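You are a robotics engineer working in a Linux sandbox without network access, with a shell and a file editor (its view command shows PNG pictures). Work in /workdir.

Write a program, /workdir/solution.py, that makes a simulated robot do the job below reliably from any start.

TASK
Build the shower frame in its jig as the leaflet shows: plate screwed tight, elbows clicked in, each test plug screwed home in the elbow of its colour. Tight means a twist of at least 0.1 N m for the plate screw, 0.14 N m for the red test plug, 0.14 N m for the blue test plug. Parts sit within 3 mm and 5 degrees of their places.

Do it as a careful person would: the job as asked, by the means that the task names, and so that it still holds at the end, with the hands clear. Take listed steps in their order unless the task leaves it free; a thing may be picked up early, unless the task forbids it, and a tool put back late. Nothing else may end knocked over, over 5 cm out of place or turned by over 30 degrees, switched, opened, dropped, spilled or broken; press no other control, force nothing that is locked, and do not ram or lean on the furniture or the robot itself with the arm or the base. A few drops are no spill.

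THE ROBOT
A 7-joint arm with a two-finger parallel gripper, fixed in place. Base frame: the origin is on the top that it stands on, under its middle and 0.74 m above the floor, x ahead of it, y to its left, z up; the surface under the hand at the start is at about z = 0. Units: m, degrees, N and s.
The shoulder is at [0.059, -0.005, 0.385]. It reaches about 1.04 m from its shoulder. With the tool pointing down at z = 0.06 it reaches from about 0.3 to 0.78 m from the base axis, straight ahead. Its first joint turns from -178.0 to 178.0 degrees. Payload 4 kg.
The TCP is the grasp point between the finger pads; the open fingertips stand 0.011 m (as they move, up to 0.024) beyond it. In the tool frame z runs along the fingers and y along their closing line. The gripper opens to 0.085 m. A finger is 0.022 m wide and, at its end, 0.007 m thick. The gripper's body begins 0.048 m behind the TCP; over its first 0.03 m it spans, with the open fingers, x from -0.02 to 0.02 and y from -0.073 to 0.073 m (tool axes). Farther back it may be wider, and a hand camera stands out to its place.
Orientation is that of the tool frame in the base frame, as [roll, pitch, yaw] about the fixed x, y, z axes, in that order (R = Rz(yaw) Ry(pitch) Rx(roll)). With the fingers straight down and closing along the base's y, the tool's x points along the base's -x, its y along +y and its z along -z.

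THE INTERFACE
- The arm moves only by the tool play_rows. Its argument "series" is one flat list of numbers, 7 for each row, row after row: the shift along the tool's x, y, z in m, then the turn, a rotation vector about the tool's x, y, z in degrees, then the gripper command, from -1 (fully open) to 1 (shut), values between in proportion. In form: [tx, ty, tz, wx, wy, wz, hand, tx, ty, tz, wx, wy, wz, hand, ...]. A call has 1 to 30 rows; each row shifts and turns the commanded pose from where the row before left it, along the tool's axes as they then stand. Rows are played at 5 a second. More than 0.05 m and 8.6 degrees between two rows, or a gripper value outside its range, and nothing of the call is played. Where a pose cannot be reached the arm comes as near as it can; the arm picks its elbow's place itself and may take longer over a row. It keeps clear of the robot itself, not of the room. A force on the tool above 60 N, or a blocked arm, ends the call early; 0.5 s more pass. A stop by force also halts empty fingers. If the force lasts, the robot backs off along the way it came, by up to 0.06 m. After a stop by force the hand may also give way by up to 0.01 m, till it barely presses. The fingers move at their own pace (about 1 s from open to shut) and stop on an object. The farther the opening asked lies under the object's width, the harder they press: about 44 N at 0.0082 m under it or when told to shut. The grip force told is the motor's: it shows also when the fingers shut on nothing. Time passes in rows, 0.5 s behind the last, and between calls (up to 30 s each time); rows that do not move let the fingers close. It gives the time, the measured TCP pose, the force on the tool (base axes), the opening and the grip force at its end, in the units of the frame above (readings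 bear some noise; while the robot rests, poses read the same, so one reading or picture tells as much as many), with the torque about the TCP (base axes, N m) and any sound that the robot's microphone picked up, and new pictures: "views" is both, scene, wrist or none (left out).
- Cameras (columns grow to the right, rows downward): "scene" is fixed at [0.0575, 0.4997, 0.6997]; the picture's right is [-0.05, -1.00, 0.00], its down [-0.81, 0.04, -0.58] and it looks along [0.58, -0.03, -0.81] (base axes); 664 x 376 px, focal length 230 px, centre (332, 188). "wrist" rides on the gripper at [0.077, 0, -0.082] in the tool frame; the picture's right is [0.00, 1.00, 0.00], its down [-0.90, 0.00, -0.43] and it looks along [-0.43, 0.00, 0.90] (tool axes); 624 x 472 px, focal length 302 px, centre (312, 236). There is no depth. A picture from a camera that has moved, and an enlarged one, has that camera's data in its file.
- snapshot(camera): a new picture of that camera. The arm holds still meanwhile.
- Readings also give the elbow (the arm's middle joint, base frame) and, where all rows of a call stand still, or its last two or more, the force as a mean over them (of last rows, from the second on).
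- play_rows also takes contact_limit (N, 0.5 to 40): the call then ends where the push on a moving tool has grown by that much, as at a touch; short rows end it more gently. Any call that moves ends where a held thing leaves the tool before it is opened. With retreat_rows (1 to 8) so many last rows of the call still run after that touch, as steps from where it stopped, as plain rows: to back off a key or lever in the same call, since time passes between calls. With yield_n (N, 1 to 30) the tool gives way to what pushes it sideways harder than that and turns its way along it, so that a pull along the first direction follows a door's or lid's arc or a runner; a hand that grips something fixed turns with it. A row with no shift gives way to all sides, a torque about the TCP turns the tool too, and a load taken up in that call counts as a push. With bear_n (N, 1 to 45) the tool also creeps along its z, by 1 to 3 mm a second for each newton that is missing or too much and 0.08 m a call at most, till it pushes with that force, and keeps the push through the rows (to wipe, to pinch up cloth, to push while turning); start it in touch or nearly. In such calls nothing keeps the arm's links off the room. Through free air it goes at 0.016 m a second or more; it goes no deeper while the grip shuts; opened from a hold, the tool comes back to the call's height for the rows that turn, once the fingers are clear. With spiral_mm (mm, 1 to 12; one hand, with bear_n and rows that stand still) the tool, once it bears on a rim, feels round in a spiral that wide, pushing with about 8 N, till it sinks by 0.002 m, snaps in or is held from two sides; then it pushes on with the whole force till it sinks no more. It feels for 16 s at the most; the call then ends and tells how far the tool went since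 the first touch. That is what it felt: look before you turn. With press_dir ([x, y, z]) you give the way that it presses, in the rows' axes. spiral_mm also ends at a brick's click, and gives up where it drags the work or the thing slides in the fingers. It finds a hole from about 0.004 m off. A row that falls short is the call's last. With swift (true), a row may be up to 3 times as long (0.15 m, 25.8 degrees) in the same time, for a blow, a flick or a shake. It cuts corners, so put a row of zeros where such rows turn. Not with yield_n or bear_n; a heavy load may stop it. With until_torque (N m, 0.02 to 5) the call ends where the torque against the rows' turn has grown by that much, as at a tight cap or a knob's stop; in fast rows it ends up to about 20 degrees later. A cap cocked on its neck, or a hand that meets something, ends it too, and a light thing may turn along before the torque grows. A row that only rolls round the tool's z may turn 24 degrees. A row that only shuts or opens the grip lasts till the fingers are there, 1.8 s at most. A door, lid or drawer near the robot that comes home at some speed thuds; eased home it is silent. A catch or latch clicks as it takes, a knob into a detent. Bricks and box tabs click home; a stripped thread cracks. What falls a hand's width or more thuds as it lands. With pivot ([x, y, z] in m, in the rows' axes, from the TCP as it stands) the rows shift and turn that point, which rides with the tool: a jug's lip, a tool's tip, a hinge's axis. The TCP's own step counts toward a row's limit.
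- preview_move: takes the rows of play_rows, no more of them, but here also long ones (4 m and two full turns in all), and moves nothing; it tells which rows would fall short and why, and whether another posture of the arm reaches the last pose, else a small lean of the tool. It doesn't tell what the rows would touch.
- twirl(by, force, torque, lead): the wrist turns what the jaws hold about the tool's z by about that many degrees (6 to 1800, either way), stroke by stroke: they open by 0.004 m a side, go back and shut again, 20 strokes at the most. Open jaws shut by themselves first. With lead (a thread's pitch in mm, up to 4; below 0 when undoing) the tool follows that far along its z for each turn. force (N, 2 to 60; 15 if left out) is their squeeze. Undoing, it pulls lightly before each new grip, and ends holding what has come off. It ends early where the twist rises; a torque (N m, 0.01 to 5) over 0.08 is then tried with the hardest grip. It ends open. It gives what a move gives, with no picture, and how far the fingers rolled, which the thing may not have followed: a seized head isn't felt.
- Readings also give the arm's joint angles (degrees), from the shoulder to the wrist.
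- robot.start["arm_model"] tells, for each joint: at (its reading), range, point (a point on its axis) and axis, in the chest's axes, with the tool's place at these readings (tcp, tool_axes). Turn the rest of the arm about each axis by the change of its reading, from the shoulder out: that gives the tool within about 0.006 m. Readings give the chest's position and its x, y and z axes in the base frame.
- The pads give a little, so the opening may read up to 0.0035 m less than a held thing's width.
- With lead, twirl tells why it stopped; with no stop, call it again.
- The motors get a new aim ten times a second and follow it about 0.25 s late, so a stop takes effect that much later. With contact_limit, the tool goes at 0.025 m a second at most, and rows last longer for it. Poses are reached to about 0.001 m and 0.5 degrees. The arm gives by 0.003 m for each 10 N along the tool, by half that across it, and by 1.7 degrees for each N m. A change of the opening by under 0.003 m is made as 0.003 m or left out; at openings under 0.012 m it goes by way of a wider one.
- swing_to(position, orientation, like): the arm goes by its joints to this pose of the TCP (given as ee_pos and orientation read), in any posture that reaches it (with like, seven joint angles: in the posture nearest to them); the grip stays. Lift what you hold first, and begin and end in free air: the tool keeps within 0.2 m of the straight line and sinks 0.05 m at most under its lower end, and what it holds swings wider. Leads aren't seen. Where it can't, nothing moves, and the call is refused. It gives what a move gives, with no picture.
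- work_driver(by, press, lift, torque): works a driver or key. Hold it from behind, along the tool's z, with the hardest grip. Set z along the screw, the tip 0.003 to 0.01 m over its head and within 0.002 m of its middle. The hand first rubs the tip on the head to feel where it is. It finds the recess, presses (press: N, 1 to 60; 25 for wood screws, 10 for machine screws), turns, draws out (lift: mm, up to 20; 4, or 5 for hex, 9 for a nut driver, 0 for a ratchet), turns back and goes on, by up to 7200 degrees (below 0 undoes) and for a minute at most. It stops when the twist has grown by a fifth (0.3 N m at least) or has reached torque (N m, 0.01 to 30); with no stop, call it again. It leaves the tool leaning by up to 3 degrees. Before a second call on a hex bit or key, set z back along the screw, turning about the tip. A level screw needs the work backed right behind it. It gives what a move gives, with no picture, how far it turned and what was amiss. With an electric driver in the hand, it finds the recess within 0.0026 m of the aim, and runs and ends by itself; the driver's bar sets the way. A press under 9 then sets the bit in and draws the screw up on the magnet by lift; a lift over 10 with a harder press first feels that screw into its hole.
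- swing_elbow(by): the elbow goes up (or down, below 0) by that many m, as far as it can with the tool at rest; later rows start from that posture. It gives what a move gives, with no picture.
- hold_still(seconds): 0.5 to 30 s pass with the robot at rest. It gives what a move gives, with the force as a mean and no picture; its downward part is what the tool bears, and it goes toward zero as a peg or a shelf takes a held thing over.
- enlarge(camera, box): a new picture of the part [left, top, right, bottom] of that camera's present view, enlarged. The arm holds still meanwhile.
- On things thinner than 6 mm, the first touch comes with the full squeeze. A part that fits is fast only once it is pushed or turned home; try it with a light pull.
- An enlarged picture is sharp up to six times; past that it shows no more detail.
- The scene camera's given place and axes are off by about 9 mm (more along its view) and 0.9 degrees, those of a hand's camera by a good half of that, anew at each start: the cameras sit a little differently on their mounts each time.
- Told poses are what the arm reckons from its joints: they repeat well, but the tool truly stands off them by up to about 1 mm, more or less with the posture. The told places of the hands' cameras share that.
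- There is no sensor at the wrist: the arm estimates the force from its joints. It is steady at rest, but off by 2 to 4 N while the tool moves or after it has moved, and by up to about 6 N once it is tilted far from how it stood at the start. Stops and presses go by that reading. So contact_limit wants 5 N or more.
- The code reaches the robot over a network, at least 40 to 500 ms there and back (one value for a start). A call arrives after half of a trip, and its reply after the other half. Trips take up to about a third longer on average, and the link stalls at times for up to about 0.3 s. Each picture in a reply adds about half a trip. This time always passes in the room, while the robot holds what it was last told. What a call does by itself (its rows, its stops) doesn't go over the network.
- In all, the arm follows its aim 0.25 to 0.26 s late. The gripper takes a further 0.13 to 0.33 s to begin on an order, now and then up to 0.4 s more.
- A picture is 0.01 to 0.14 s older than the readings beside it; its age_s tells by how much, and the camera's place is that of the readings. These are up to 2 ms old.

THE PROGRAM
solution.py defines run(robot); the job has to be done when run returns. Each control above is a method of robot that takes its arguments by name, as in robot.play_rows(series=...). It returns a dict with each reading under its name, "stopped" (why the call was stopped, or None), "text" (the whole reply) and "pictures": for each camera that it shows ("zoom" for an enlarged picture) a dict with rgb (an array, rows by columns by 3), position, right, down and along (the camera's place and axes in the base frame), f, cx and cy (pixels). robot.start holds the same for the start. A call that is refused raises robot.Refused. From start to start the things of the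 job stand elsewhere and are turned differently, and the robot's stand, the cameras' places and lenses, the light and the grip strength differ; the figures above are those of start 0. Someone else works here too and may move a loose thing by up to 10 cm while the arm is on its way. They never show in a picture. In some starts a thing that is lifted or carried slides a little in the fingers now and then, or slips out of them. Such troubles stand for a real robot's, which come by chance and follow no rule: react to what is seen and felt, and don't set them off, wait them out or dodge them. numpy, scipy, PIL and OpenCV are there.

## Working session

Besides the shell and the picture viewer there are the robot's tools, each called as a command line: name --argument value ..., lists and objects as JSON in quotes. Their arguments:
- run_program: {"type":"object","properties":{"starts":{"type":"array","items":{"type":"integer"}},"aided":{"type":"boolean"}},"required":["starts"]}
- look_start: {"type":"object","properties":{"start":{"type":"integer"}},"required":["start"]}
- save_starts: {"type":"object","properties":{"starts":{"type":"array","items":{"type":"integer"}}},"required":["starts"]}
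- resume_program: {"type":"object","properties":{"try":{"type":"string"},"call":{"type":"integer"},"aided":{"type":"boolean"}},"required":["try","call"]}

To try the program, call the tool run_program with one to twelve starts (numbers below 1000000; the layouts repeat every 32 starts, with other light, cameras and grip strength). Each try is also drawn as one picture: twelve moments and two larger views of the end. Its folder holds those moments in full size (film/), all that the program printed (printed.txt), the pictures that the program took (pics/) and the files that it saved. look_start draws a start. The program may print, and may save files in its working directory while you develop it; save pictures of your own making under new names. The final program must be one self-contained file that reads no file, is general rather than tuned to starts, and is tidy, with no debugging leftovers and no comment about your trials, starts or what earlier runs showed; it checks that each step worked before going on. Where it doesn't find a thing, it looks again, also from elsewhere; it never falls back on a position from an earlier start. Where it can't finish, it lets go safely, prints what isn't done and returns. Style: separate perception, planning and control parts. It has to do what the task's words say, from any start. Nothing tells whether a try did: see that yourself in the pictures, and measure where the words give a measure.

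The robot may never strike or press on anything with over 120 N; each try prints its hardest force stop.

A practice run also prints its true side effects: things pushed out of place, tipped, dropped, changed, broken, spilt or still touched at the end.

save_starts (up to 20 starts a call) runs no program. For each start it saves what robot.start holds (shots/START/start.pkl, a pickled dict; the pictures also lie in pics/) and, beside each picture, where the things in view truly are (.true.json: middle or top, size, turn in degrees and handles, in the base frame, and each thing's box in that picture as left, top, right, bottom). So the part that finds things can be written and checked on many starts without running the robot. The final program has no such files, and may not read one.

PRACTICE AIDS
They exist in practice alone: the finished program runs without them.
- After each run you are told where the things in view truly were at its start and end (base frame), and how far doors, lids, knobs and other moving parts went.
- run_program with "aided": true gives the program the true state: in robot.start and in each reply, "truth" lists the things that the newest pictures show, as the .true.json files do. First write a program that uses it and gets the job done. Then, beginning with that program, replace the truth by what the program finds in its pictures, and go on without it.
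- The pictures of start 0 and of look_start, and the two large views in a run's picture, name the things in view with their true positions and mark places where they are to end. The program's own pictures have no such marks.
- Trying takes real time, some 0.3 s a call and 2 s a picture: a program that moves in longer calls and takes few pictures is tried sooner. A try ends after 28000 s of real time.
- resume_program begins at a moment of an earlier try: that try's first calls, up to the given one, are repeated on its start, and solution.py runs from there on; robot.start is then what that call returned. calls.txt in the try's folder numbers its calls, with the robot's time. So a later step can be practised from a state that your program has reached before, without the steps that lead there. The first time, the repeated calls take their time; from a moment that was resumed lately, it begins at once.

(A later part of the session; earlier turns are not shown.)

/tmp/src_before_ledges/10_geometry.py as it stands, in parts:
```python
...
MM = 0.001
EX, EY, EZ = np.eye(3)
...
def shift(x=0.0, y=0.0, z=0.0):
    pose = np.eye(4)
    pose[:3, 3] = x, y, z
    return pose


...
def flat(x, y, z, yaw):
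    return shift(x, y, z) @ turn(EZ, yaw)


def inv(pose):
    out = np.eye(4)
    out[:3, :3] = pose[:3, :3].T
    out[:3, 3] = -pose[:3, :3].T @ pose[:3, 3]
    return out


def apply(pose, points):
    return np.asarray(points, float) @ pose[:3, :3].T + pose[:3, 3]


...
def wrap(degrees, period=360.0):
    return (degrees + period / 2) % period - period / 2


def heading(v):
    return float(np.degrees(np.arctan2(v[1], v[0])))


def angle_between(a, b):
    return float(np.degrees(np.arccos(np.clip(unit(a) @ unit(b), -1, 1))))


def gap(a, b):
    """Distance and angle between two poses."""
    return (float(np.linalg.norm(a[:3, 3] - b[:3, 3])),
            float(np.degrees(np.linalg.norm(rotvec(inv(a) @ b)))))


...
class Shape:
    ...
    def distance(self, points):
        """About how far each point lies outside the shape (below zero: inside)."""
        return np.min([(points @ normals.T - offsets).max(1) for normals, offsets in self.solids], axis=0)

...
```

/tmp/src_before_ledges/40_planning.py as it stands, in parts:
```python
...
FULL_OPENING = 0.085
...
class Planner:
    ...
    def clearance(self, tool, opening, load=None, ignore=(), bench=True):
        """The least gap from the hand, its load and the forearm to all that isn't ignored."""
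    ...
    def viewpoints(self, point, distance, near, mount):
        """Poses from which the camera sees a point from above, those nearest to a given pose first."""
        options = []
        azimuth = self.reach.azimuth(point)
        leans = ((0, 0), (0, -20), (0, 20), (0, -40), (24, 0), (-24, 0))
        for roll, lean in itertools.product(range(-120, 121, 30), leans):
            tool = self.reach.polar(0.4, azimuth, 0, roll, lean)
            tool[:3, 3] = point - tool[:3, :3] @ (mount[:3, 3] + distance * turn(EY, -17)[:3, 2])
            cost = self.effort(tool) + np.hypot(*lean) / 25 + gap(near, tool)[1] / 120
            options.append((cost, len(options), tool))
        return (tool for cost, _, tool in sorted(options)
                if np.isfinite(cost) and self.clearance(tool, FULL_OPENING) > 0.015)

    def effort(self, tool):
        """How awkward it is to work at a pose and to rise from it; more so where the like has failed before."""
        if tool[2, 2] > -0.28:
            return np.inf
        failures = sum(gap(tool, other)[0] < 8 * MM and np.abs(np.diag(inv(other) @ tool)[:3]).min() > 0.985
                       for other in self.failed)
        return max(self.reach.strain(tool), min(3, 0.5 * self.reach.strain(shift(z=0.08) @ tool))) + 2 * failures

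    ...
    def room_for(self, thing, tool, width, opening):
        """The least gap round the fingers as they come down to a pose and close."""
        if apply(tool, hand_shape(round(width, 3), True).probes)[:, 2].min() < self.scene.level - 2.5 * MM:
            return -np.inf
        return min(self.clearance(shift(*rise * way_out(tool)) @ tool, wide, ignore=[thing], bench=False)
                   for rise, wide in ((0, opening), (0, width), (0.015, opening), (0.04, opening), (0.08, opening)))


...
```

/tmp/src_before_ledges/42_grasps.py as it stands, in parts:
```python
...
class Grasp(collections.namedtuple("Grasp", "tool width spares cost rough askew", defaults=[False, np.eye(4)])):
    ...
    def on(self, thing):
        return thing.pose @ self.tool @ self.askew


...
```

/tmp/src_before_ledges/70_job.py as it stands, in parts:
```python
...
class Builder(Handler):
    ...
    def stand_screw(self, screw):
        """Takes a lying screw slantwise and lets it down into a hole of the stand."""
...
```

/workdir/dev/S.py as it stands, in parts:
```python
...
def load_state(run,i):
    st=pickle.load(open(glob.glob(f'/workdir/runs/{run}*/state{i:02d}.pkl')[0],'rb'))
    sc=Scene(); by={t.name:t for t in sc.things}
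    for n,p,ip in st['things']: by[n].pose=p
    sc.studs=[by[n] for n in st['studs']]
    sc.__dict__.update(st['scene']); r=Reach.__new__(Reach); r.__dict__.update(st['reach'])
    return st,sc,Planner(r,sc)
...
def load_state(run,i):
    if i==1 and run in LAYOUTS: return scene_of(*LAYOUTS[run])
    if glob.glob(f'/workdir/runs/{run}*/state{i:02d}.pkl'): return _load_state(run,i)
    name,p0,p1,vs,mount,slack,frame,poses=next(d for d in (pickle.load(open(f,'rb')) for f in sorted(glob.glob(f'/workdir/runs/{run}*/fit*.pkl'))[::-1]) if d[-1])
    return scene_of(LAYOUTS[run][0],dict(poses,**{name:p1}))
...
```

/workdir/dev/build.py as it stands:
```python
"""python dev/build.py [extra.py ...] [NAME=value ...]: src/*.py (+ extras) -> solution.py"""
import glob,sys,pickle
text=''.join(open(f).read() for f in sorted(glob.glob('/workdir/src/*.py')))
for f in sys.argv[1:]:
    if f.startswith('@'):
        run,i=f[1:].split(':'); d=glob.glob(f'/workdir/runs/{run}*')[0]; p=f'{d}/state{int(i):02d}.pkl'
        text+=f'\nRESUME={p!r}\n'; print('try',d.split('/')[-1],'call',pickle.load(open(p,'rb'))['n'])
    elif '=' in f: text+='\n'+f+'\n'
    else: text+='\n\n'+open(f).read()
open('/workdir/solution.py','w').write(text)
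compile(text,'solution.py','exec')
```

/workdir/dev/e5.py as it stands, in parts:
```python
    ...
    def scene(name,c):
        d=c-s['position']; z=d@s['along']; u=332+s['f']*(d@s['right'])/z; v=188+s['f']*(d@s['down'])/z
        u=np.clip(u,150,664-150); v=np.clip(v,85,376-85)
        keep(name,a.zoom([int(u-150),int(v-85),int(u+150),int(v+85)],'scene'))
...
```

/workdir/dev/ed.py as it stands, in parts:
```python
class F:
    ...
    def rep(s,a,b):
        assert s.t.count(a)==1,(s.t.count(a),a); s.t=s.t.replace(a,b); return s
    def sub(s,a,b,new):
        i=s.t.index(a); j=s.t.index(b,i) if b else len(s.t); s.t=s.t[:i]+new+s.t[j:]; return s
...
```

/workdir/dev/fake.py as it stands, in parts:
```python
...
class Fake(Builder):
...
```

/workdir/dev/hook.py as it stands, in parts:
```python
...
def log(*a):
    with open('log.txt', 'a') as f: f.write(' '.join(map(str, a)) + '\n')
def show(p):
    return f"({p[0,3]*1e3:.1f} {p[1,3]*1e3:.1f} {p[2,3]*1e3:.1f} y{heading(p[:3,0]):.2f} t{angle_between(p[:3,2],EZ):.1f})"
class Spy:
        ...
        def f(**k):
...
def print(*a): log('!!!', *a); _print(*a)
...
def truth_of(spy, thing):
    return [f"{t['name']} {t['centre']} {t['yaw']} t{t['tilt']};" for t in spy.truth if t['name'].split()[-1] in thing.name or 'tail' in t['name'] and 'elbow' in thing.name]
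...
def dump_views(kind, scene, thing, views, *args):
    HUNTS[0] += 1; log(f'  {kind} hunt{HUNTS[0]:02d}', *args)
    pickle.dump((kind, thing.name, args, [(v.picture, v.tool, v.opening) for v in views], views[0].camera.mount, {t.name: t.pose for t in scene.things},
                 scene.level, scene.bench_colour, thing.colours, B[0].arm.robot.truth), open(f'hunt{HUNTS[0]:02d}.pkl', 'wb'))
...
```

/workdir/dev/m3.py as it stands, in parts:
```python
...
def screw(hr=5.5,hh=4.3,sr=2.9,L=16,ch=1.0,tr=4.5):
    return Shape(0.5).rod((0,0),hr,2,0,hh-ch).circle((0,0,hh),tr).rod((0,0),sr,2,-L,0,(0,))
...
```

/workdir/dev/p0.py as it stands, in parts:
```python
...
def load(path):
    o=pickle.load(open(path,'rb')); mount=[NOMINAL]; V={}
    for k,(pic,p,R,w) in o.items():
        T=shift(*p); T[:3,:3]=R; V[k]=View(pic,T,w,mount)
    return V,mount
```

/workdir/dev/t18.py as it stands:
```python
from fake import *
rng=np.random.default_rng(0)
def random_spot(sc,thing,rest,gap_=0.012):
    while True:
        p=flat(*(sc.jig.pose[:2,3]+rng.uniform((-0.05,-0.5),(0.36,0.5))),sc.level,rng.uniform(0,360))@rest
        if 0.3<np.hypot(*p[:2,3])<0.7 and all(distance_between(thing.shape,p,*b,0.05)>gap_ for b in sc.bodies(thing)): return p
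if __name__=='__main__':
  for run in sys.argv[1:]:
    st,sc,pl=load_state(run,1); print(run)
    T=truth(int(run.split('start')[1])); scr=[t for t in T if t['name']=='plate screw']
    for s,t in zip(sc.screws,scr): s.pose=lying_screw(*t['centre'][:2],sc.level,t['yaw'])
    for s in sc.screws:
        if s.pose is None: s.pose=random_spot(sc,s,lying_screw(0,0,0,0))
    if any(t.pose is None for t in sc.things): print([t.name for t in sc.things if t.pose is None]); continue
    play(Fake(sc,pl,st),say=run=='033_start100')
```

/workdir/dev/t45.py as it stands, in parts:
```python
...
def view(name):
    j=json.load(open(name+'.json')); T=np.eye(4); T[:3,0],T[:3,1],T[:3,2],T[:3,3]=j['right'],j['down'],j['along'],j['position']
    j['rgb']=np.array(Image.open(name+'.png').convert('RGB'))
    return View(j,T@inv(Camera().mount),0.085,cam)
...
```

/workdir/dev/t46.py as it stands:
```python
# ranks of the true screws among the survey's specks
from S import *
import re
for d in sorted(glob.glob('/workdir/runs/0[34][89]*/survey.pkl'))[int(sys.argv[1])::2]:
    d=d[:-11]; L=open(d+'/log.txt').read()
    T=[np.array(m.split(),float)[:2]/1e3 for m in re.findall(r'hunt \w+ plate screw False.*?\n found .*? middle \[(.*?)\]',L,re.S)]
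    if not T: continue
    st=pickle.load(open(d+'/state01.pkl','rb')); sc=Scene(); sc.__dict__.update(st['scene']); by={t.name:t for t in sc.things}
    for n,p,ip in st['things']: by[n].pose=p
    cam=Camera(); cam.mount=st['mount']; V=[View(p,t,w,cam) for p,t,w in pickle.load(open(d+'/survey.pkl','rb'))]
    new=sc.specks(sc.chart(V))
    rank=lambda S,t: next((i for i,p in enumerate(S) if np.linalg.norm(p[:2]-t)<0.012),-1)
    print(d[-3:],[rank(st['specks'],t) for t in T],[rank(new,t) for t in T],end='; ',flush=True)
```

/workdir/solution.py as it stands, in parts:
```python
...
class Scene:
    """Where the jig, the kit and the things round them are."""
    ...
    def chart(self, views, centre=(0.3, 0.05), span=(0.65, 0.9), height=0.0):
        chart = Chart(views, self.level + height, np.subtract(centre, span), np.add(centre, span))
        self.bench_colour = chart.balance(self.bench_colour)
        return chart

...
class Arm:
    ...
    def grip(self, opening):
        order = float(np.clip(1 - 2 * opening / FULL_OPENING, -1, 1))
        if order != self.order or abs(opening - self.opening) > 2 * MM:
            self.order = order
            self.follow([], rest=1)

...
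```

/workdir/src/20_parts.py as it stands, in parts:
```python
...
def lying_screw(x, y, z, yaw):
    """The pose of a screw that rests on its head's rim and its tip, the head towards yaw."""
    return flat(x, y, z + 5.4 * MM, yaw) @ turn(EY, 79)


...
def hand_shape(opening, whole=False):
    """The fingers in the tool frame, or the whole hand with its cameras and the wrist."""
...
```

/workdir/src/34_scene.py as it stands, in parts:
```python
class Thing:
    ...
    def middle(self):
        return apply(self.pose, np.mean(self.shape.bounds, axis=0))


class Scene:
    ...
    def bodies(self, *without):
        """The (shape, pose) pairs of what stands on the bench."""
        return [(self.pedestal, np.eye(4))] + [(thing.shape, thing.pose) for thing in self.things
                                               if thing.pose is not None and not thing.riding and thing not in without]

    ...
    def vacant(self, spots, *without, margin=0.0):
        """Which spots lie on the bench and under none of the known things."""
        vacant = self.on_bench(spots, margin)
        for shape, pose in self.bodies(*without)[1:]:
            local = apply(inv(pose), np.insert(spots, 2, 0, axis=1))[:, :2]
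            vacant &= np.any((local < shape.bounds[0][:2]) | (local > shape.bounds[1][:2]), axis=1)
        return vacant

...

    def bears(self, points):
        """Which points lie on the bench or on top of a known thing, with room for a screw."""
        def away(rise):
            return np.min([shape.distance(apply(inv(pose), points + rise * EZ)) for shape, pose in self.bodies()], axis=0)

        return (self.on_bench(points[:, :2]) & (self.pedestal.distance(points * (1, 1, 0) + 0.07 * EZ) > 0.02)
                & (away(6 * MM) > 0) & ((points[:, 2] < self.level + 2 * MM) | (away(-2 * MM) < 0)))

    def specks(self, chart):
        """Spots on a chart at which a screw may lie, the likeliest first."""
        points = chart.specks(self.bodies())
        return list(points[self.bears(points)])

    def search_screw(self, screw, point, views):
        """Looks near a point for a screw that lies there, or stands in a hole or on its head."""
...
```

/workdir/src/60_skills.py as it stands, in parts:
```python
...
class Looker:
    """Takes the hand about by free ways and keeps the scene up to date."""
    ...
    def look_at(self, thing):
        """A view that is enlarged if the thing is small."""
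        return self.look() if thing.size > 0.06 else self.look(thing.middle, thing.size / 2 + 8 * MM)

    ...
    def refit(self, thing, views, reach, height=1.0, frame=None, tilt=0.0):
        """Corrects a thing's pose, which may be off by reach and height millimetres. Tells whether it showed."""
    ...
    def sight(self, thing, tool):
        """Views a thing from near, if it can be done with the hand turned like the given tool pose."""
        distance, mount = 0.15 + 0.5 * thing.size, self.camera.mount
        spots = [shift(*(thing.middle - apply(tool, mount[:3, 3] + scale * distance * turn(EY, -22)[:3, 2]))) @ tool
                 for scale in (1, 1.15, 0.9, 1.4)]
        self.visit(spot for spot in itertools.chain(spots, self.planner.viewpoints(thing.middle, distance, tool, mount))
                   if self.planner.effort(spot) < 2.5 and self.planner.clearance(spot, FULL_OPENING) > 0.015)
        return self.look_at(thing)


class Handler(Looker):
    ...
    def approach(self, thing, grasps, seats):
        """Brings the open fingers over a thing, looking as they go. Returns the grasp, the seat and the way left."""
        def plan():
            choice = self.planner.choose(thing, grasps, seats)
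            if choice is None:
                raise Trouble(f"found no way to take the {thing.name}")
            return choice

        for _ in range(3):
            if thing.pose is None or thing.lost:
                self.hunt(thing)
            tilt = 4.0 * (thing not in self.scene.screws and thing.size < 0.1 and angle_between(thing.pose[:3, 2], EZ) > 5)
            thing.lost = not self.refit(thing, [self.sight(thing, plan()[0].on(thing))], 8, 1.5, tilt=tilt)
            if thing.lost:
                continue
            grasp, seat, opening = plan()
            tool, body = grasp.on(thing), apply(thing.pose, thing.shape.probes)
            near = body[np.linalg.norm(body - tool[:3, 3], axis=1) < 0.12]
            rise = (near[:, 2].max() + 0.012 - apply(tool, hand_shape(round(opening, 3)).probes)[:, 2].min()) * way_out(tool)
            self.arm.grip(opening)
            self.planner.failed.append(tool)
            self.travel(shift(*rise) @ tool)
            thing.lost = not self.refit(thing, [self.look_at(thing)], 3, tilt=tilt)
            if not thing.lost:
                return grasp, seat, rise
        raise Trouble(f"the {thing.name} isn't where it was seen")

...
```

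```bash
cd /workdir/dev; cat > _e.py <<'E'
from ed import F
with F('src/34_scene.py') as f:
    f.sub('    def bears(self', '    def specks(self', '''    def bears(self, points):
        """Which points lie on free bench or on top of a known thing, with room for a screw."""
        def away(rise):
            return np.min([shape.distance(apply(inv(pose), points + rise * EZ)) for shape, pose in self.bodies()], axis=0)

        free = self.vacant(points[:, :2]) & (self.pedestal.distance(points + 0.07 * EZ) > 0.02)
        return np.where(points[:, 2] < self.level + 2 * MM, free, (away(-2 * MM) < 0) & (away(6 * MM) > 0))

    def hides(self, point, eye):
        """Whether a point lies behind one of the known things, apart from those that it belongs to."""
        return any(shape.distance(local[:1])[0] > 2 * MM and shape.hides(local[1], local[:1])[0]
                   for shape, pose in self.bodies() for local in [apply(inv(pose), [point, eye])])

''')
with F('src/40_planning.py') as f:
    f.rep('''            cost = self.effort(tool) + np.hypot(*lean) / 25 + gap(near, tool)[1] / 120
''','''            cost = self.effort(tool) + np.hypot(*lean) / 25 + gap(near, tool)[1] / 120
            cost += 4 * self.scene.hides(point + 3 * MM * EZ, apply(tool, mount[:3, 3]))
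''')
    f.rep('''        """The least gap round the fingers as they come down to a pose and close."""
        if apply(tool, hand_shape(round(width, 3), True).probes)[:, 2].min() < self.scene.level - 2.5 * MM:
            return -np.inf
''','''        """The least gap round the fingers as they come down to a pose and close. They may touch what a screw lies on."""
        if apply(tool, hand_shape(round(width, 3), True).probes)[:, 2].min() < self.scene.level - 2.5 * MM:
            return -np.inf
        if thing in self.scene.screws and angle_between(thing.pose[:3, 2], EZ) > 30 and thing.middle[2] > self.scene.level + 0.012:
            tool = shift(z=4 * MM) @ tool
''')
with F('src/60_skills.py') as f:
    f.rep('''                   if self.planner.effort(spot) < 2.5 and self.planner.clearance(spot, FULL_OPENING) > 0.015)
''','''                   if self.planner.effort(spot) < 2.5 and self.planner.clearance(spot, FULL_OPENING) > 0.015
                   and not self.scene.hides(thing.middle, apply(spot, mount[:3, 3]), thing))
''')
    f.rep('''            thing.lost = not self.refit(thing, [self.look_at(thing)], 3, tilt=tilt)
''','''            view = self.look_at(thing)
            thing.lost = not (self.refit(thing, [view], 3, tilt=tilt) or self.scene.hides(thing.middle, view.pose[:3, 3], thing))
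''')
with F('src/34_scene.py') as f:
    f.rep('def hides(self, point, eye):','def hides(self, point, eye, *without):')
    f.rep('for shape, pose in self.bodies() for local in [apply(inv(pose), [point, eye])])','for shape, pose in self.bodies(*without) for local in [apply(inv(pose), [point, eye])])')
E
python _e.py; sed -n 1,60p ../src/10_geometry.py | grep -n -A6 'def apply'; (OMP_NUM_THREADS=1 python t46.py 0 & OMP_NUM_THREADS=1 python t46.py 1 > /tmp/o1; wait; cat /tmp/o1); echo; cat fake.py | head -70
```

```text
60:def apply(pose, points):
167 [0, -1] [0, 614]; 169 [0, 1] [0, 1]; 171 [0, -1] [0, 756]; 173 [0, 1] [0, 1]; 175 [0, 1] [0, 1]; 168 [0, 7] [0, 8]; 170 [0, 1] [0, 1]; 172 [0, 1] [0, 1]; 174 [0, 2] [0, 2]; 176 [0, 1] [0, 1]; 
# kinematic fake robot with perfect perception, to exercise the planner and the flow of steps
from S import *
import traceback
class FakeArm(Arm):
    def __init__(s, pose, reach, b):
        s.order, s.heard, s.aim, s.pose, s.opening, s.stopped, s.reach, s.b = -1.0, [], pose, pose, 0.085, None, reach, b
        s.rows = 0; s.robot = type('R', (), dict(Refused=KeyError)); s.upd(); s.worst = (1, None)
    def upd(s):
        p = s.reach.posture(s.pose, getattr(s, 'joints', None))
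        if p is None: raise RuntimeError('out of reach')
        jump = np.abs(p[0] - getattr(s, 'joints', p[0])).max(); s.joints = p[0]
        if jump > 60 or np.abs(p[0][4:]).max() > 170: s.b.notes.append(f'JUMP{jump:.0f} {p[0].round()}')
    def swing(s, goal, joints):
        s.aim = s.pose = goal; s.rows += np.abs(joints - s.joints).max() / 5; s.joints = joints; s.swings = getattr(s, 'swings', 0) + 1; return True
    def follow(s, poses, rest=0, wary=True, **o):
        for p in poses: s.aim = s.pose = p; s.upd(); s.rows += 1
        return True
    def grip(s, w): s.opening = w
    def picture(s, box=None): return s.b.first_picture
class Fake(Builder):
    def __init__(s, sc, pl, st):
        s.scene, s.planner, s.reach = sc, pl, pl.reach; s.camera = Camera(); s.camera.mount = st['mount']
        s.arm = FakeArm(pl.reach.polar(0.36, 0, 0.36), pl.reach, s); s.first_picture = st['lens']; s.load = None; s.notes = []
    def look(s, *a): return type('V', (), dict(pose=s.arm.pose @ s.camera.mount))
    def refit(s, *a, **k): return True
    def weigh_up(s, v): pass
    def look_round(s, t): s.look_down_at(t.middle, 0.33)
    def check_load(s): pass
    def hunt(s, t):
        s.views_round(t.middle, 0.36, 4); s.views_round(t.middle, 0.19 + 0.45 * t.size, 5, 28); t.lost = False
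        s.notes.append('hunt')
    def lift(s, thing, grasp, height):
        s.arm.opening = grasp.width; s.load = Load(thing, inv(s.arm.pose) @ thing.pose, grasp.width); s.arm.move(shift(z=height) @ s.arm.aim)
        s.notes.append(f'lift c{grasp.cost:.1f} e{s.planner.effort(s.arm.pose):.1f}')
    def lower(s, seat, entry, *a, **k):
        s.arm.move(seat @ inv(s.load.hold)); return seat
    def set_down(s, spot):
        t = s.load.thing; s.travel(shift(z=0.02) @ spot @ inv(s.load.hold)); s.arm.move(spot @ inv(s.load.hold)); s.let_go(); s.notes.append(f'down t{angle_between(t.pose[:3,2],EZ):.0f}')
        if t not in s.scene.screws:
            up = t.shape.toppled(unit(t.pose[2, :3] + np.random.normal(0, 0.04, 3))); mid = t.middle
            R = stood_on(t.pose[:3, :3] @ up) @ t.pose; t.pose = R; R[:2, 3] += (mid - t.middle)[:2] + np.random.normal(0, 0.005, 2) * (angle_between(up, EZ) > 15)
            R[2, 3] += s.scene.level - apply(R, t.shape.probes)[:, 2].min(); s.notes.append(f'>{angle_between(up, EZ):.0f}')
    def drag(s, t):
        tool, slide = s.planner.way_to_drag(t); s.arm.grip(0); s.travel(shift(z=0.03) @ tool); s.arm.move(slide @ tool); s.arm.move(shift(z=0.035) @ s.arm.aim); t.pose = slide @ t.pose; s.notes.append(f'drag{(slide[:2,3]*1e3).round()}')
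    def square_plate(s): s.look_down_at(s.scene.plate.middle, 0.22)
    def turn_screw(s, t, tight): s.hover_over(t, 0.015, 0.04, 110)
    def click_in(s, c, top=0.04):
        e = s.scene.elbows[c]; s.arm.grip(0.019); s.travel(tool_down(e.pose[:3, 3] + (top + 0.036) * EZ, heading(e.pose[:3, 3] - s.reach.shoulder))); return True
    def tighten_plug(s, c):
        for r in (-40, 139): s.hover_over(s.scene.plugs[c], 0.0135, 0.07, r)
import S
_fit = S.fit
def nofit(shape, pose, *a, **k): return Fit(pose, 1, 100)
def play(b, first=1, last=99, say=True):
    S.fit = nofit; ok = True
    for i, (name, step) in enumerate(b.steps()):
        if i < first or i > last: continue
        t = time.process_time(); b.notes = []; r0 = b.arm.rows
        try: step()
        except Exception as e:
            print('  FAIL', i, name, repr(e), [f.name for f in traceback.extract_tb(e.__traceback__)][1:], b.notes); ok = False; break
        if say or 'JUMP' in str(b.notes) or len(b.notes) > 4 or time.process_time() - t > 20: print('  ', i, name, f'cpu{time.process_time() - t:.0f} rows{b.arm.rows - r0:.0f} sw{b.arm.swings}', b.notes)
    S.fit = _fit
    return ok
```

```bash
cd /workdir/dev; cat > _e.py <<'E'
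from ed import F
with F('src/60_skills.py') as f:
    f.rep('''                   and not self.scene.hides(thing.middle, apply(spot, mount[:3, 3]), thing))
''','''                   and not (thing in self.scene.screws and self.scene.hides(thing.middle, apply(spot, mount[:3, 3]), thing)))
''')
E
python _e.py
cat > drill2.py <<'E'
# ---- development only: lets go of the screws on their way, to exercise the recovery
_hop = Looker.hop; PLAN = {}
def hop(s, joints):
    if not PLAN:
        PLAN.update({t.name: 3 for t in s.scene.screws}, rng=np.random.default_rng(int(np.asarray(s.first_picture['rgb'], np.int64).sum())))
    rng, arm = PLAN['rng'], s.arm
    if s.load and PLAN.get(s.load.thing.name):
        upright = (arm.pose @ s.load.hold)[2, 2] > 0.9 and np.linalg.norm(arm.pose[:2, 3] - s.scene.stand.pose[:2, 3]) < 0.06
        if rng.uniform() < (0.85 if upright else 0.15):
            PLAN[s.load.thing.name] -= 1; share = max(0, rng.uniform(-0.3, 1))
            if share: _hop(s, arm.joints + share * (joints - arm.joints))
            print('DROP', s.load.thing.name, arm.pose[:3, 3]); arm.grip(0.015); arm.grip(0)
            return False
    return _hop(s, joints)
Looker.hop = hop
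_specks = Scene.specks
def specks(s, chart):
    r = _specks(s, chart); log(f'  specks h{(chart.level - s.level) * 1e3:.0f} v{len(chart.views)}', [tuple(np.round(p[:2] * 1e3).astype(int).tolist()) for p in r[:5]])
    if chart.level == s.level and len(chart.views) < 6: dump_views('specks', s, s.screws[0], chart.views, chart.low + 0.2)
    return r
Scene.specks = specks
_ss = Scene.search_screw
def search_screw(s, screw, point, views):
    dump_views('screw', s, screw, views, point); r = _ss(s, screw, point, views); log('   ->', r and show(screw.pose), *truth_of(B[0].arm.robot, screw)); return r
Scene.search_screw = search_screw
E
cd ..; python dev/build.py dev/hook.py dev/drill2.py STOP=8; python -m py_compile solution.py; cat dev/t37.py; cat dev/t28.py | head -40
```

```text
from t18 import *
for a in sys.argv[1:]:
    run,i=a.split(':'); st,sc,pl=state_at_end(run); b=Fake(sc,pl,st); b.arm.swings=0; S.fit=nofit; t0=time.process_time()
    try: b.steps()[int(i)][1](); res='ok'
    except Exception as e: res='FAIL '+repr(e)+str([f.name for f in traceback.extract_tb(e.__traceback__)][2:])
    print(run,res,f'cpu{time.process_time()-t0:.0f}',' '.join(n.replace('lift ','').replace('down ','') for n in b.notes if n!='hunt'),flush=True)
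# tumbled parts on the bench, with perfect perception
from t18 import *
import collections as C
seed=int(sys.argv[1]); rng=np.random.default_rng(seed); np.random.seed(seed); import t18; t18.rng=rng
runs=list({int(k[9:])%32:k for k in LAYOUTS}.values())
_route=Planner.route; NW=[]
def route(s,start,joints,goal,opening,load):
    try: return _route(s,start,joints,goal,opening,load)
    except NoWay:
        if load or sys._getframe(2).f_code.co_name=='approach': NW.append(1); pickle.dump((run,{t.name:t.pose for t in s.scene.things},start,joints,goal,opening,load and (load.thing.name,load.hold,load.width)),open(f'/tmp/nw_{seed}_{k}.pkl','wb'))
        raise
Planner.route=route
kinds=sys.argv[3:] or ['stud','noggin','plate','elbow','plug']
for k in range(int(sys.argv[2])):
    run=runs[rng.integers(len(runs))]; kind=kinds[k%len(kinds)]
    st,sc,pl=load_state(run,1)
    if any(t.pose is None for t in sc.things if t not in sc.screws): continue
    b=Fake(sc,pl,st); b.arm.swings=0; i={'stud':1,'noggin':3,'plate':5,'elbow':13,'plug':15}[kind]
    J=sc.jig.pose
    for t,x,y,z,yaw,when in [(sc.studs[0],0,-135,15,0,1),(sc.studs[1],0,135,15,0,2),(sc.drilled_noggin,60,0,46,90,3),(sc.clip_noggin,-60,0,46,90,4),(sc.plate,60,0,78,-90,5),(sc.elbows['red'],60,75,81,180,13),(sc.elbows['blue'],60,-75,81,180,14)]:
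        if when<i: t.pose=J@flat(x*MM,y*MM,z*MM,yaw)
    t={'stud':sc.studs[0],'noggin':sc.drilled_noggin,'plate':sc.plate,'elbow':sc.elbows['red'],'plug':sc.plugs['red']}[kind]
    while True:
        up=t.shape.toppled(unit(rng.normal(0,1,3)))
        if angle_between(up,EZ)>15 and (abs(up[0])<0.9 or kind=='plug'): break
    rest=stood_on(up); rest=shift(*-apply(rest,t.shape.filling.mean(0))[:2],-apply(rest,t.shape.probes)[:,2].min())@rest
    t.pose=random_spot(sc,t,rest); t0=time.process_time(); mid=t.middle
    print(run,kind,f't{angle_between(up,EZ):.0f}',(mid[:2]*1e3).round(),end=' ')
    ok=play(b,i,i,False) if 0 else None
    S.fit=nofit
    try: b.steps()[i][1](); res='ok'
    except Exception as e: res='FAIL '+repr(e)+str([f.name for f in traceback.extract_tb(e.__traceback__)][2:])
    print(res,f'cpu{time.process_time()-t0:.0f}',' '.join(n.replace('lift ','').replace('down ','') for n in b.notes if n!='hunt'),flush=True)
```

```bash
cd /workdir/dev; cat > t47.py <<'E'
# screws that lie on ledges, with perfect perception
from t18 import *
seed=int(sys.argv[1]); rng=np.random.default_rng(seed); np.random.seed(seed)
runs=list({int(k[9:])%32:k for k in LAYOUTS}.values())
kinds=sys.argv[3:] or ['stand','margin','plate','well','noggin']
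for k in range(int(sys.argv[2])):
    run=runs[rng.integers(len(runs))]; kind=kinds[k%len(kinds)]
    st,sc,pl=load_state(run,1)
    if any(t.pose is None for t in sc.things if t not in sc.screws): continue
    b=Fake(sc,pl,st); b.arm.swings=0; J=sc.jig.pose
    for t,x,y,z,yaw in [(sc.studs[0],0,-135,15,0),(sc.studs[1],0,135,15,0),(sc.drilled_noggin,60,0,46,90),(sc.clip_noggin,-60,0,46,90),(sc.plate,60,0,78,-90)]:
        t.pose=J@flat(x*MM,y*MM,z*MM,yaw)
    u=rng.uniform; t=sc.screws[0]
    base,p={'stand':(sc.stand.pose,(u(-30,30),u(-12,12),15)),'margin':(J,(u(85,122),u(-100,100),15)),'plate':(J,(u(48,72),u(-50,50),81)),
            'well':(J,(u(-35,35),u(-100,100),15)),'noggin':(J,(u(-75,-45),u(-150,150),78))}[kind]
    t.pose=lying_screw(*apply(base,np.array(p)*MM),u(0,360))@shift(z=5*MM); t0=time.process_time()
    print(run[-3:],kind,np.round(p),f'y{wrap(heading(t.pose[:3,2])-heading(J[:3,0])):.0f}',end=' ')
    S.fit=nofit
    try: b.stand_screw(t); res='ok'
    except Exception as e: res='FAIL '+repr(e)+str([f.name for f in traceback.extract_tb(e.__traceback__)][2:])
    print(res,f'cpu{time.process_time()-t0:.0f}',' '.join(n.replace('lift ','').replace('down ','') for n in b.notes if n!='hunt'),flush=True)
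E
(OMP_NUM_THREADS=1 timeout 560 python t47.py 1 15 & OMP_NUM_THREADS=1 timeout 560 python t47.py 2 15 > /tmp/o1; wait; cat /tmp/o1) | cut -c1-220
```

```text
150 stand [27. -9. 15.] y-166 ok cpu10 c0.0 e0.0 t79 c0.0 e0.3
151 margin [96. -9. 15.] y175 ok cpu34 c2.9 e0.0 t79 c0.0 e0.2
135 plate [52. 47. 81.] y-139 ok cpu11 c1.5 e0.0 t79 c0.0 e0.2
142 well [25. 19. 15.] y-177 FAIL NoWay('found no way to take the first plate screw')['fetch', 'make_room', 'drag', 'way_to_drag'] cpu22 
155 noggin [-73. 107.  78.] y-50 ok cpu10 c0.7 e0.0 t79 c0.0 e0.0
151 stand [23. -1. 15.] y-70 ok cpu4 c0.0 e2.2
142 margin [118. -15.  15.] y-122 ok cpu13 c1.5 e0.0 t79 c0.0 e0.0
140 plate [50. 33. 81.] y64 ok cpu14 c1.6 e0.0 t79 c0.0 e0.2
152 well [16. 31. 15.] y-132 FAIL NoWay('found no way to take the first plate screw')['fetch', 'make_room', 'drag', 'way_to_drag'] cpu9 
146 noggin [-67.  79.  78.] y-109 FAIL NoWay('found no way to take the first plate screw')['fetch', 'make_room', 'drag', 'way_to_drag'] cpu25 
158 stand [-7. -2. 15.] y84 ok cpu4 c0.0 e1.9
136 margin [ 97. -37.  15.] y-30 ok cpu27 c2.4 e0.0 t79 c0.0 e0.6
142 plate [51.  1. 81.] y54 ok cpu12 c1.6 e0.0 t79 c0.0 e0.2
156 well [-22. -22.  15.] y140 FAIL NoWay('found no free way for the hand')['fetch', 'make_room', 'drag', 'travel', 'route'] cpu9 
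142 noggin [-52. -42.  78.] y-129 ok cpu10 c1.2 e0.0 t79 c0.0 e0.0
160 stand [-12.   8.  15.] y54 ok cpu6 c1.5 e0.0 t79 c0.0 e0.2
141 margin [101.  27.  15.] y-39 ok cpu21 c2.4 e0.0 t79 c0.0 e0.3
162 plate [ 51. -40.  81.] y-173 ok cpu15 c1.6 e0.0 t79 c0.0 e0.3
158 well [ 8. 66. 15.] y167 ok cpu16 c0.0 e0.0 t79 c0.0 e0.0
158 noggin [-46.  28.  78.] y-39 ok cpu5 c0.4 e1.4
151 stand [-6. -7. 15.] y176 ok cpu8 c0.0 e0.0 t79 c0.0 e0.0
153 margin [113.  15.  15.] y15 ok cpu19 c0.6 e0.0 t79 c0.0 e0.4
153 plate [ 55. -49.  81.] y161 ok cpu11 c0.0 e0.0 t79 c0.0 e0.4
141 well [-20. -12.  15.] y103 ok cpu27 c2.8 e0.7 t79 c0.0 e0.0
144 noggin [-61.  51.  78.] y-35 ok cpu14 c1.6 e0.0 t79 c0.0 e0.0
163 stand [ 18. -11.  15.] y-63 ok cpu3 c0.0 e2.2
161 margin [100.  95.  15.] y69 FAIL NoWay('found no way to take the first plate screw')['fetch', 'make_room', 'drag', 'way_to_drag'] cpu46 
150 plate [ 64. -29.  81.] y-12 ok cpu18 c0.7 e0.0 t79 c0.0 e0.2
152 well [-2. 18. 15.] y-39 FAIL NoWay('found no way to take the first plate screw')['fetch', 'make_room', 'drag', 'way_to_drag'] cpu8 
156 noggin [-67. -23.  78.] y106 ok cpu5 c0.0 e2.1
```

run_program --starts '[177,178,179,180,181,182,183,184]' --aided true

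```text
start 177: the program ran to its end; ended at 1519 s after 706 calls; force stops 0; side effects: none; picture: runs/051_start177/film.png
truly, at the start (base frame, m): housed stud middle [0.392, 0.673, 0.032], turned 41.0 degrees; housed stud middle [0.29, -0.075, 0.032], turned 3.0 degrees; drilled noggin middle [0.399, 0.526, 0.016], turned -1.0 degrees; clip noggin middle [0.319, 0.413, 0.029], turned -4.0 degrees; mixer plate middle [0.467, 0.22, 0.01], turned -85.0 degrees; plate screw middle [0.574, -0.085, 0.004], turned -21.0 degrees; red elbow tail middle [0.262, -0.219, 0.02], turned -93.0 degrees; red test plug middle [0.438, -0.218, 0.019], turned -159.0 degrees; plate screw middle [0.498, -0.034, 0.004], turned -152.0 degrees; blue elbow tail middle [0.249, -0.14, 0.02], turned -90.0 degrees; blue test plug middle [0.448, -0.058, 0.019], turned -69.0 degrees; leaflet middle [0.634, 0.165, 0.133], turned -90.0 degrees
truly, at the end (base frame, m): housed stud middle [0.296, 0.301, 0.047], turned 0.0 degrees; housed stud middle [0.296, 0.031, 0.047], turned 0.0 degrees; drilled noggin middle [0.356, 0.165, 0.062], turned 90.0 degrees; clip noggin middle [0.236, 0.166, 0.075], turned 90.0 degrees; mixer plate middle [0.355, 0.166, 0.088], turned -90.0 degrees; plate screw middle [0.356, 0.19, 0.081], turned 166.0 degrees; red elbow tail middle [0.262, -0.219, 0.02], turned -93.0 degrees; plate screw middle [0.356, 0.14, 0.081], turned -75.0 degrees; blue elbow tail middle [0.249, -0.14, 0.02], turned -90.0 degrees; leaflet middle [0.634, 0.165, 0.133], turned -90.0 degrees
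DROP first plate screw [0.5  0.02 0.35]
first plate screw in its insert: the first plate screw has left the fingers
DROP first plate screw [0.47 0.03 0.16]
first plate screw in its insert: the first plate screw has left the fingers
DROP first plate screw [0.45 0.08 0.16]
first plate screw in its insert: the first plate screw has left the fingers

start 178: the program ran to its end; ended at 2493 s after 1198 calls; force stops 0; side effects: none; picture: runs/051_start178/film.png
truly, at the start (base frame, m): housed stud middle [0.146, 0.693, 0.032], turned -171.0 degrees; housed stud middle [0.257, -0.001, 0.032], turned -7.0 degrees; drilled noggin middle [0.244, 0.573, 0.016], turned 15.0 degrees; clip noggin middle [0.307, 0.439, 0.029], turned 7.0 degrees; mixer plate middle [0.494, 0.25, 0.01], turned -89.0 degrees; red elbow tail middle [0.575, -0.159, 0.02], turned 178.0 degrees; red test plug middle [0.51, -0.108, 0.019], turned -119.0 degrees; plate screw middle [0.521, -0.036, 0.004], turned -82.0 degrees; blue elbow tail middle [0.261, -0.124, 0.02], turned -66.0 degrees; blue test plug middle [0.449, -0.012, 0.019], turned -109.0 degrees
truly, at the end (base frame, m): housed stud middle [0.296, 0.351, 0.047], turned 180.0 degrees; housed stud middle [0.296, 0.081, 0.047], turned 0.0 degrees; drilled noggin middle [0.356, 0.215, 0.062], turned 90.0 degrees; clip noggin middle [0.236, 0.216, 0.075], turned -90.0 degrees; mixer plate middle [0.357, 0.214, 0.088], turned -90.0 degrees; red elbow tail middle [0.575, -0.159, 0.02], turned 178.0 degrees; red test plug middle [0.499, -0.047, 0.019], turned -147.0 degrees; blue elbow tail middle [0.261, -0.124, 0.02], turned -66.0 degrees; blue test plug middle [0.449, -0.012, 0.019], turned -109.0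 degrees; leaflet middle [0.634, 0.215, 0.133], turned -90.0 degrees; orange screwdriver middle [0.401, -0.273, 0.015], turned 39.0 degrees
DROP first plate screw [0.38 0.22 0.16]
first plate screw in its insert: the first plate screw has left the fingers
DROP first plate screw [0.44 0.15 0.16]
first plate screw in its insert: the first plate screw has left the fingers
DROP second plate screw [0.43 0.13 0.16]
second plate screw in its insert: the second plate screw has left the fingers
DROP second plate screw [ 0.45 -0.08  0.21]
second plate screw in its insert: the second plate screw has left the fingers
DROP second plate screw [0.4  0.16 0.16]
second plate screw in its insert: the second plate screw has left the fingers
second plate screw in its insert: can't find the second plate screw
second plate screw in its insert: can't find the second plate screw
second plate screw in its insert: found no way to take the second plate screw
second plate screw in its insert: can't find the second plate screw
<run_path>.Trouble: GAVE UP second plate screw in its insert

start 179: the program ran to its end; ended at 2020 s after 844 calls; force stops 0; side effects: none; picture: runs/051_start179/film.png
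truly, at the start (base frame, m): housed stud middle [0.33, 0.56, 0.032], turned 142.0 degrees; housed stud middle [0.233, -0.186, 0.032], turned 3.0 degrees; drilled noggin middle [0.398, 0.403, 0.016], turned -7.0 degrees; clip noggin middle [0.342, 0.303, 0.029], turned -5.0 degrees; mixer plate middle [0.488, 0.14, 0.01], turned -88.0 degrees; plate screw middle [0.384, -0.145, 0.004], turned -41.0 degrees; red elbow tail middle [0.202, -0.301, 0.02], turned -91.0 degrees; red test plug middle [0.468, -0.4, 0.019], turned -130.0 degrees; plate screw middle [0.578, -0.256, 0.004], turned 28.0 degrees; blue elbow tail middle [0.269, -0.245, 0.02], turned -90.0 degrees; blue test plug middle [0.496, -0.195, 0.019], turned -132.0 degrees; leaflet middle [0.634, 0.065, 0.133], turned -90.0 degrees
truly, at the end (base frame, m): housed stud middle [0.295, 0.201, 0.047], turned 0.0 degrees; housed stud middle [0.295, -0.07, 0.047], turned 0.0 degrees; drilled noggin middle [0.355, 0.066, 0.062], turned 90.0 degrees; clip noggin middle [0.235, 0.065, 0.075], turned -90.0 degrees; mixer plate middle [0.355, 0.066, 0.088], turned -90.0 degrees; plate screw middle [0.355, 0.041, 0.081], turned 107.0 degrees; red elbow tail middle [0.202, -0.301, 0.02], turned -91.0 degrees; red test plug middle [0.468, -0.4, 0.019], turned -130.0 degrees; plate screw middle [0.355, 0.091, 0.081], turned -76.0 degrees; blue elbow tail middle [0.269, -0.245, 0.02], turned -90.0 degrees; blue test plug middle [0.496, -0.195, 0.019], turned -132.0 degrees; leaflet middle [0.637, 0.065, 0.133], turned -90.0 degrees
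second plate screw in its insert: the second plate screw has left the fingers
DROP second plate screw [ 0.47 -0.03  0.16]
second plate screw in its insert: the second plate screw has left the fingers
DROP second plate screw [0.43 0.01 0.16]
second plate screw in its insert: the second plate screw has left the fingers
DROP second plate screw [0.43 0.   0.16]
second plate screw in its insert: the second plate screw has left the fingers

start 180: the program ran to its end; ended at 939 s after 508 calls; force stops 0; side effects: none; picture: runs/051_start180/film.png
truly, at the start (base frame, m): housed stud middle [0.298, 0.662, 0.032], turned 44.0 degrees; housed stud middle [0.264, -0.074, 0.032], turned -5.0 degrees; drilled noggin middle [0.302, 0.503, 0.016], turned -180.0 degrees; clip noggin middle [0.297, 0.403, 0.029], turned -1.0 degrees; mixer plate middle [0.459, 0.226, 0.01], turned -89.0 degrees; plate screw middle [0.472, -0.077, 0.004], turned 24.0 degrees; red elbow tail middle [0.242, -0.202, 0.02], turned -92.0 degrees; red test plug middle [0.482, -0.157, 0.019], turned 88.0 degrees; plate screw middle [0.55, -0.04, 0.004], turned -144.0 degrees; blue elbow tail middle [0.269, -0.145, 0.02], turned -90.0 degrees; blue test plug middle [0.483, -0.217, 0.019], turned -50.0 degrees
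truly, at the end (base frame, m): housed stud middle [0.296, 0.301, 0.047], turned 0.0 degrees; housed stud middle [0.296, 0.031, 0.047], turned 0.0 degrees; drilled noggin middle [0.357, 0.166, 0.062], turned -90.0 degrees; clip noggin middle [0.236, 0.166, 0.075], turned 90.0 degrees; mixer plate middle [0.358, 0.166, 0.088], turned -90.0 degrees; plate screw middle [0.409, 0.204, 0.019], turned 4.0 degrees; red elbow tail middle [0.242, -0.202, 0.02], turned -92.0 degrees; plate screw middle [0.525, 0.052, 0.004], turned -55.0 degrees; blue elbow tail middle [0.269, -0.145, 0.02], turned -90.0 degrees; blue test plug middle [0.483, -0.217, 0.019], turned -50.0 degrees; leaflet middle [0.625, 0.215, 0.133], turned -87.0 degrees
clip noggin on the studs: the clip noggin has left the fingers
DROP first plate screw [0.48 0.02 0.16]
first plate screw in its insert: the first plate screw has left the fingers
DROP first plate screw [0.41 0.14 0.16]
first plate screw in its insert: the first plate screw has left the fingers
first plate screw in its insert: found no way to take the first plate screw
first plate screw in its insert: found no way to take the first plate screw
first plate screw in its insert: found no way to take the first plate screw
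first plate screw in its insert: found no way to take the first plate screw
first plate screw in its insert: found no way to take the first plate screw
<run_path>.Trouble: GAVE UP first plate screw in its insert

start 181: the program ran to its end; ended at 920 s after 418 calls; force stops 0; side effects: none; picture: runs/051_start181/film.png
truly, at the start (base frame, m): housed stud middle [0.594, 0.326, 0.032], turned -17.0 degrees; housed stud middle [0.216, -0.261, 0.032], turned -39.0 degrees; drilled noggin middle [0.58, 0.184, 0.016], turned -45.0 degrees; clip noggin middle [0.458, 0.197, 0.029], turned -42.0 degrees; mixer plate middle [0.497, -0.087, 0.01], turned -129.0 degrees; red elbow tail middle [-0.001, -0.243, 0.02], turned -135.0 degrees; red test plug middle [0.186, -0.36, 0.019], turned 105.0 degrees; blue elbow tail middle [0.083, -0.247, 0.02], turned -133.0 degrees; blue test plug middle [0.298, -0.253, 0.019], turned -37.0 degrees; leaflet middle [0.561, -0.264, 0.133], turned -135.0 degrees
truly, at the end (base frame, m): housed stud middle [0.422, 0.074, 0.047], turned -45.0 degrees; housed stud middle [0.231, -0.117, 0.047], turned -45.0 degrees; drilled noggin middle [0.37, -0.064, 0.062], turned 45.0 degrees; clip noggin middle [0.284, 0.021, 0.075], turned 45.0 degrees; mixer plate middle [0.37, -0.063, 0.088], turned -135.0 degrees; red elbow tail middle [-0.001, -0.243, 0.02], turned -135.0 degrees; red test plug middle [0.186, -0.36, 0.019], turned 105.0 degrees; plate screw middle [0.401, -0.159, 0.004], turned 172.0 degrees; blue elbow tail middle [0.083, -0.247, 0.02], turned -133.0 degrees; blue test plug middle [0.298, -0.253, 0.019], turned -37.0 degrees; leaflet middle [0.561, -0.264, 0.133], turned -135.0 degrees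; orange screwdriver middle [-0.019, -0.331, 0.015], turned -42.0 degrees; leaflet middle [0.768, -0.464, 0.133], turned 45.0 degrees
DROP first plate screw [ 0.36 -0.23  0.16]
first plate screw in its insert: the first plate screw has left the fingers
first plate screw in its insert: found no way to take the first plate screw
first plate screw in its insert: found no way to take the first plate screw
first plate screw in its insert: found no way to take the first plate screw
first plate screw in its insert: found no way to take the first plate screw
first plate screw in its insert: found no way to take the first plate screw
first plate screw in its insert: found no way to take the first plate screw
<run_path>.Trouble: GAVE UP first plate screw in its insert

start 182: the program ran to its end; ended at 1707 s after 677 calls; force stops 0; side effects: none; picture: runs/051_start182/film.png
truly, at the start (base frame, m): housed stud middle [0.255, 0.508, 0.032], turned -1.0 degrees; housed stud middle [0.26, -0.167, 0.032], turned 7.0 degrees; drilled noggin middle [0.409, 0.371, 0.016], turned 9.0 degrees; clip noggin middle [0.247, 0.281, 0.029], turned 0.0 degrees; mixer plate middle [0.493, 0.132, 0.01], turned -89.0 degrees; plate screw middle [0.449, 0.001, 0.004], turned -53.0 degrees; red elbow tail middle [0.458, -0.362, 0.02], turned -180.0 degrees; red test plug middle [0.633, -0.233, 0.019], turned 53.0 degrees; plate screw middle [0.54, -0.198, 0.004], turned 17.0 degrees; blue elbow tail middle [0.281, -0.272, 0.02], turned -69.0 degrees; blue test plug middle [0.421, -0.198, 0.019], turned -16.0 degrees; leaflet middle [0.634, 0.065, 0.133], turned -90.0 degrees
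truly, at the end (base frame, m): housed stud middle [0.296, 0.201, 0.047], turned 0.0 degrees; housed stud middle [0.296, -0.069, 0.047], turned 0.0 degrees; drilled noggin middle [0.356, 0.066, 0.062], turned 90.0 degrees; clip noggin middle [0.236, 0.066, 0.075], turned 90.0 degrees; mixer plate middle [0.357, 0.067, 0.088], turned -90.0 degrees; red elbow tail middle [0.458, -0.362, 0.02], turned -180.0 degrees; plate screw middle [0.429, -0.043, 0.004], turned -36.0 degrees; blue elbow tail middle [0.281, -0.272, 0.02], turned -69.0 degrees; blue test plug middle [0.421, -0.198, 0.019], turned -16.0 degrees; leaflet middle [0.634, 0.065, 0.133], turned -90.0 degrees; orange screwdriver middle [0.169, -0.391, 0.015], turned 1.0 degrees
clip noggin on the studs: found no free way for the hand
DROP first plate screw [0.43 0.03 0.16]
first plate screw in its insert: the first plate screw has left the fingers
DROP first plate screw [ 0.48 -0.04  0.16]
first plate screw in its insert: the first plate screw has left the fingers
DROP first plate screw [0.44 0.03 0.16]
first plate screw in its insert: the first plate screw has left the fingers
second plate screw in its insert: found no way to take the second plate screw
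second plate screw in its insert: found no way to take the second plate screw
second plate screw in its insert: found no way to take the second plate screw
second plate screw in its insert: found no way to take the second plate screw
second plate screw in its insert: found no way to take the second plate screw
second plate screw in its insert: found no way to take the second plate screw
second plate screw in its insert: found no way to take the second plate screw
<run_path>.Trouble: GAVE UP second plate screw in its insert

start 183: the program ran to its end; ended at 1355 s after 636 calls; force stops 0; side effects: none; picture: runs/051_start183/film.png
truly, at the start (base frame, m): housed stud middle [0.328, 0.613, 0.032], turned -109.0 degrees; housed stud middle [0.257, -0.125, 0.032], turned -1.0 degrees; drilled noggin middle [0.338, 0.445, 0.016], turned 1.0 degrees; clip noggin middle [0.294, 0.342, 0.029], turned 11.0 degrees; mixer plate middle [0.48, 0.152, 0.01], turned -89.0 degrees; red elbow tail middle [0.183, -0.269, 0.02], turned 96.0 degrees; red test plug middle [0.427, -0.082, 0.019], turned -160.0 degrees; blue elbow tail middle [0.305, -0.193, 0.02], turned -83.0 degrees; blue test plug middle [0.525, -0.18, 0.019], turned 81.0 degrees
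truly, at the end (base frame, m): housed stud middle [0.296, 0.251, 0.047], turned -180.0 degrees; housed stud middle [0.296, -0.019, 0.047], turned 0.0 degrees; drilled noggin middle [0.356, 0.116, 0.062], turned 90.0 degrees; clip noggin middle [0.236, 0.116, 0.075], turned 90.0 degrees; mixer plate middle [0.356, 0.116, 0.088], turned -90.0 degrees; plate screw middle [0.356, 0.141, 0.081], turned 45.0 degrees; red elbow tail middle [0.102, -0.258, 0.02], turned 98.0 degrees; plate screw middle [0.356, 0.091, 0.081], turned 134.0 degrees; blue elbow tail middle [0.305, -0.193, 0.02], turned -83.0 degrees; blue test plug middle [0.594, -0.225, 0.019], turned 67.0 degrees; leaflet middle [0.634, 0.115, 0.133], turned -90.0 degrees
DROP first plate screw [ 0.48 -0.14  0.14]
first plate screw in its insert: the first plate screw has left the fingers
DROP first plate screw [ 0.48 -0.2   0.3 ]
first plate screw in its insert: the first plate screw has left the fingers
DROP second plate screw [ 0.43 -0.07  0.25]
second plate screw in its insert: the second plate screw has left the fingers

start 184: the program ran to its end; ended at 2612 s after 1263 calls; force stops 0; side effects: none; picture: runs/051_start184/film.png
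truly, at the start (base frame, m): housed stud middle [0.117, 0.359, 0.032], turned 94.0 degrees; housed stud middle [0.179, -0.271, 0.032], turned 3.0 degrees; drilled noggin middle [0.345, 0.309, 0.016], turned -7.0 degrees; clip noggin middle [0.269, 0.183, 0.029], turned -4.0 degrees; mixer plate middle [0.463, 0.006, 0.01], turned -86.0 degrees; plate screw middle [0.512, -0.222, 0.004], turned 47.0 degrees; red elbow tail middle [0.239, -0.417, 0.02], turned -93.0 degrees; red test plug middle [0.443, -0.28, 0.019], turned -61.0 degrees; plate screw middle [0.509, -0.261, 0.004], turned 159.0 degrees; blue elbow tail middle [0.287, -0.332, 0.02], turned -90.0 degrees; blue test plug middle [0.48, -0.346, 0.019], turned 44.0 degrees; leaflet middle [0.635, -0.005, 0.133], turned -90.0 degrees; orange screwdriver middle [0.42, -0.516, 0.015], turned -3.0 degrees
truly, at the end (base frame, m): housed stud middle [0.295, 0.101, 0.047], turned 0.0 degrees; housed stud middle [0.295, -0.169, 0.047], turned 0.0 degrees; drilled noggin middle [0.355, -0.034, 0.062], turned -90.0 degrees; clip noggin middle [0.235, -0.034, 0.075], turned -90.0 degrees; mixer plate middle [0.356, -0.034, 0.088], turned -90.0 degrees; red elbow tail middle [0.239, -0.417, 0.02], turned -93.0 degrees; red test plug middle [0.443, -0.28, 0.019], turned -61.0 degrees; blue elbow tail middle [0.287, -0.332, 0.02], turned -90.0 degrees; blue test plug middle [0.48, -0.346, 0.019], turned 44.0 degrees; orange screwdriver middle [0.42, -0.516, 0.015], turned -3.0 degrees
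clip noggin on the studs: the clip noggin stays 18 mm over its seat
DROP first plate screw [ 0.48 -0.14  0.16]
first plate screw in its insert: the first plate screw has left the fingers
DROP first plate screw [ 0.46 -0.11  0.16]
first plate screw in its insert: the first plate screw has left the fingers
DROP first plate screw [ 0.41 -0.05  0.16]
first plate screw in its insert: the first plate screw has left the fingers
second plate screw in its insert: can't find the second plate screw
second plate screw in its insert: can't find the second plate screw
second plate screw in its insert: can't find the second plate screw
second plate screw in its insert: can't find the second plate screw
second plate screw in its insert: can't find the second plate screw
second plate screw in its insert: can't find the second plate screw
second plate screw in its insert: found no way to take the second plate screw
<run_path>.Trouble: GAVE UP second plate screw in its insert
```

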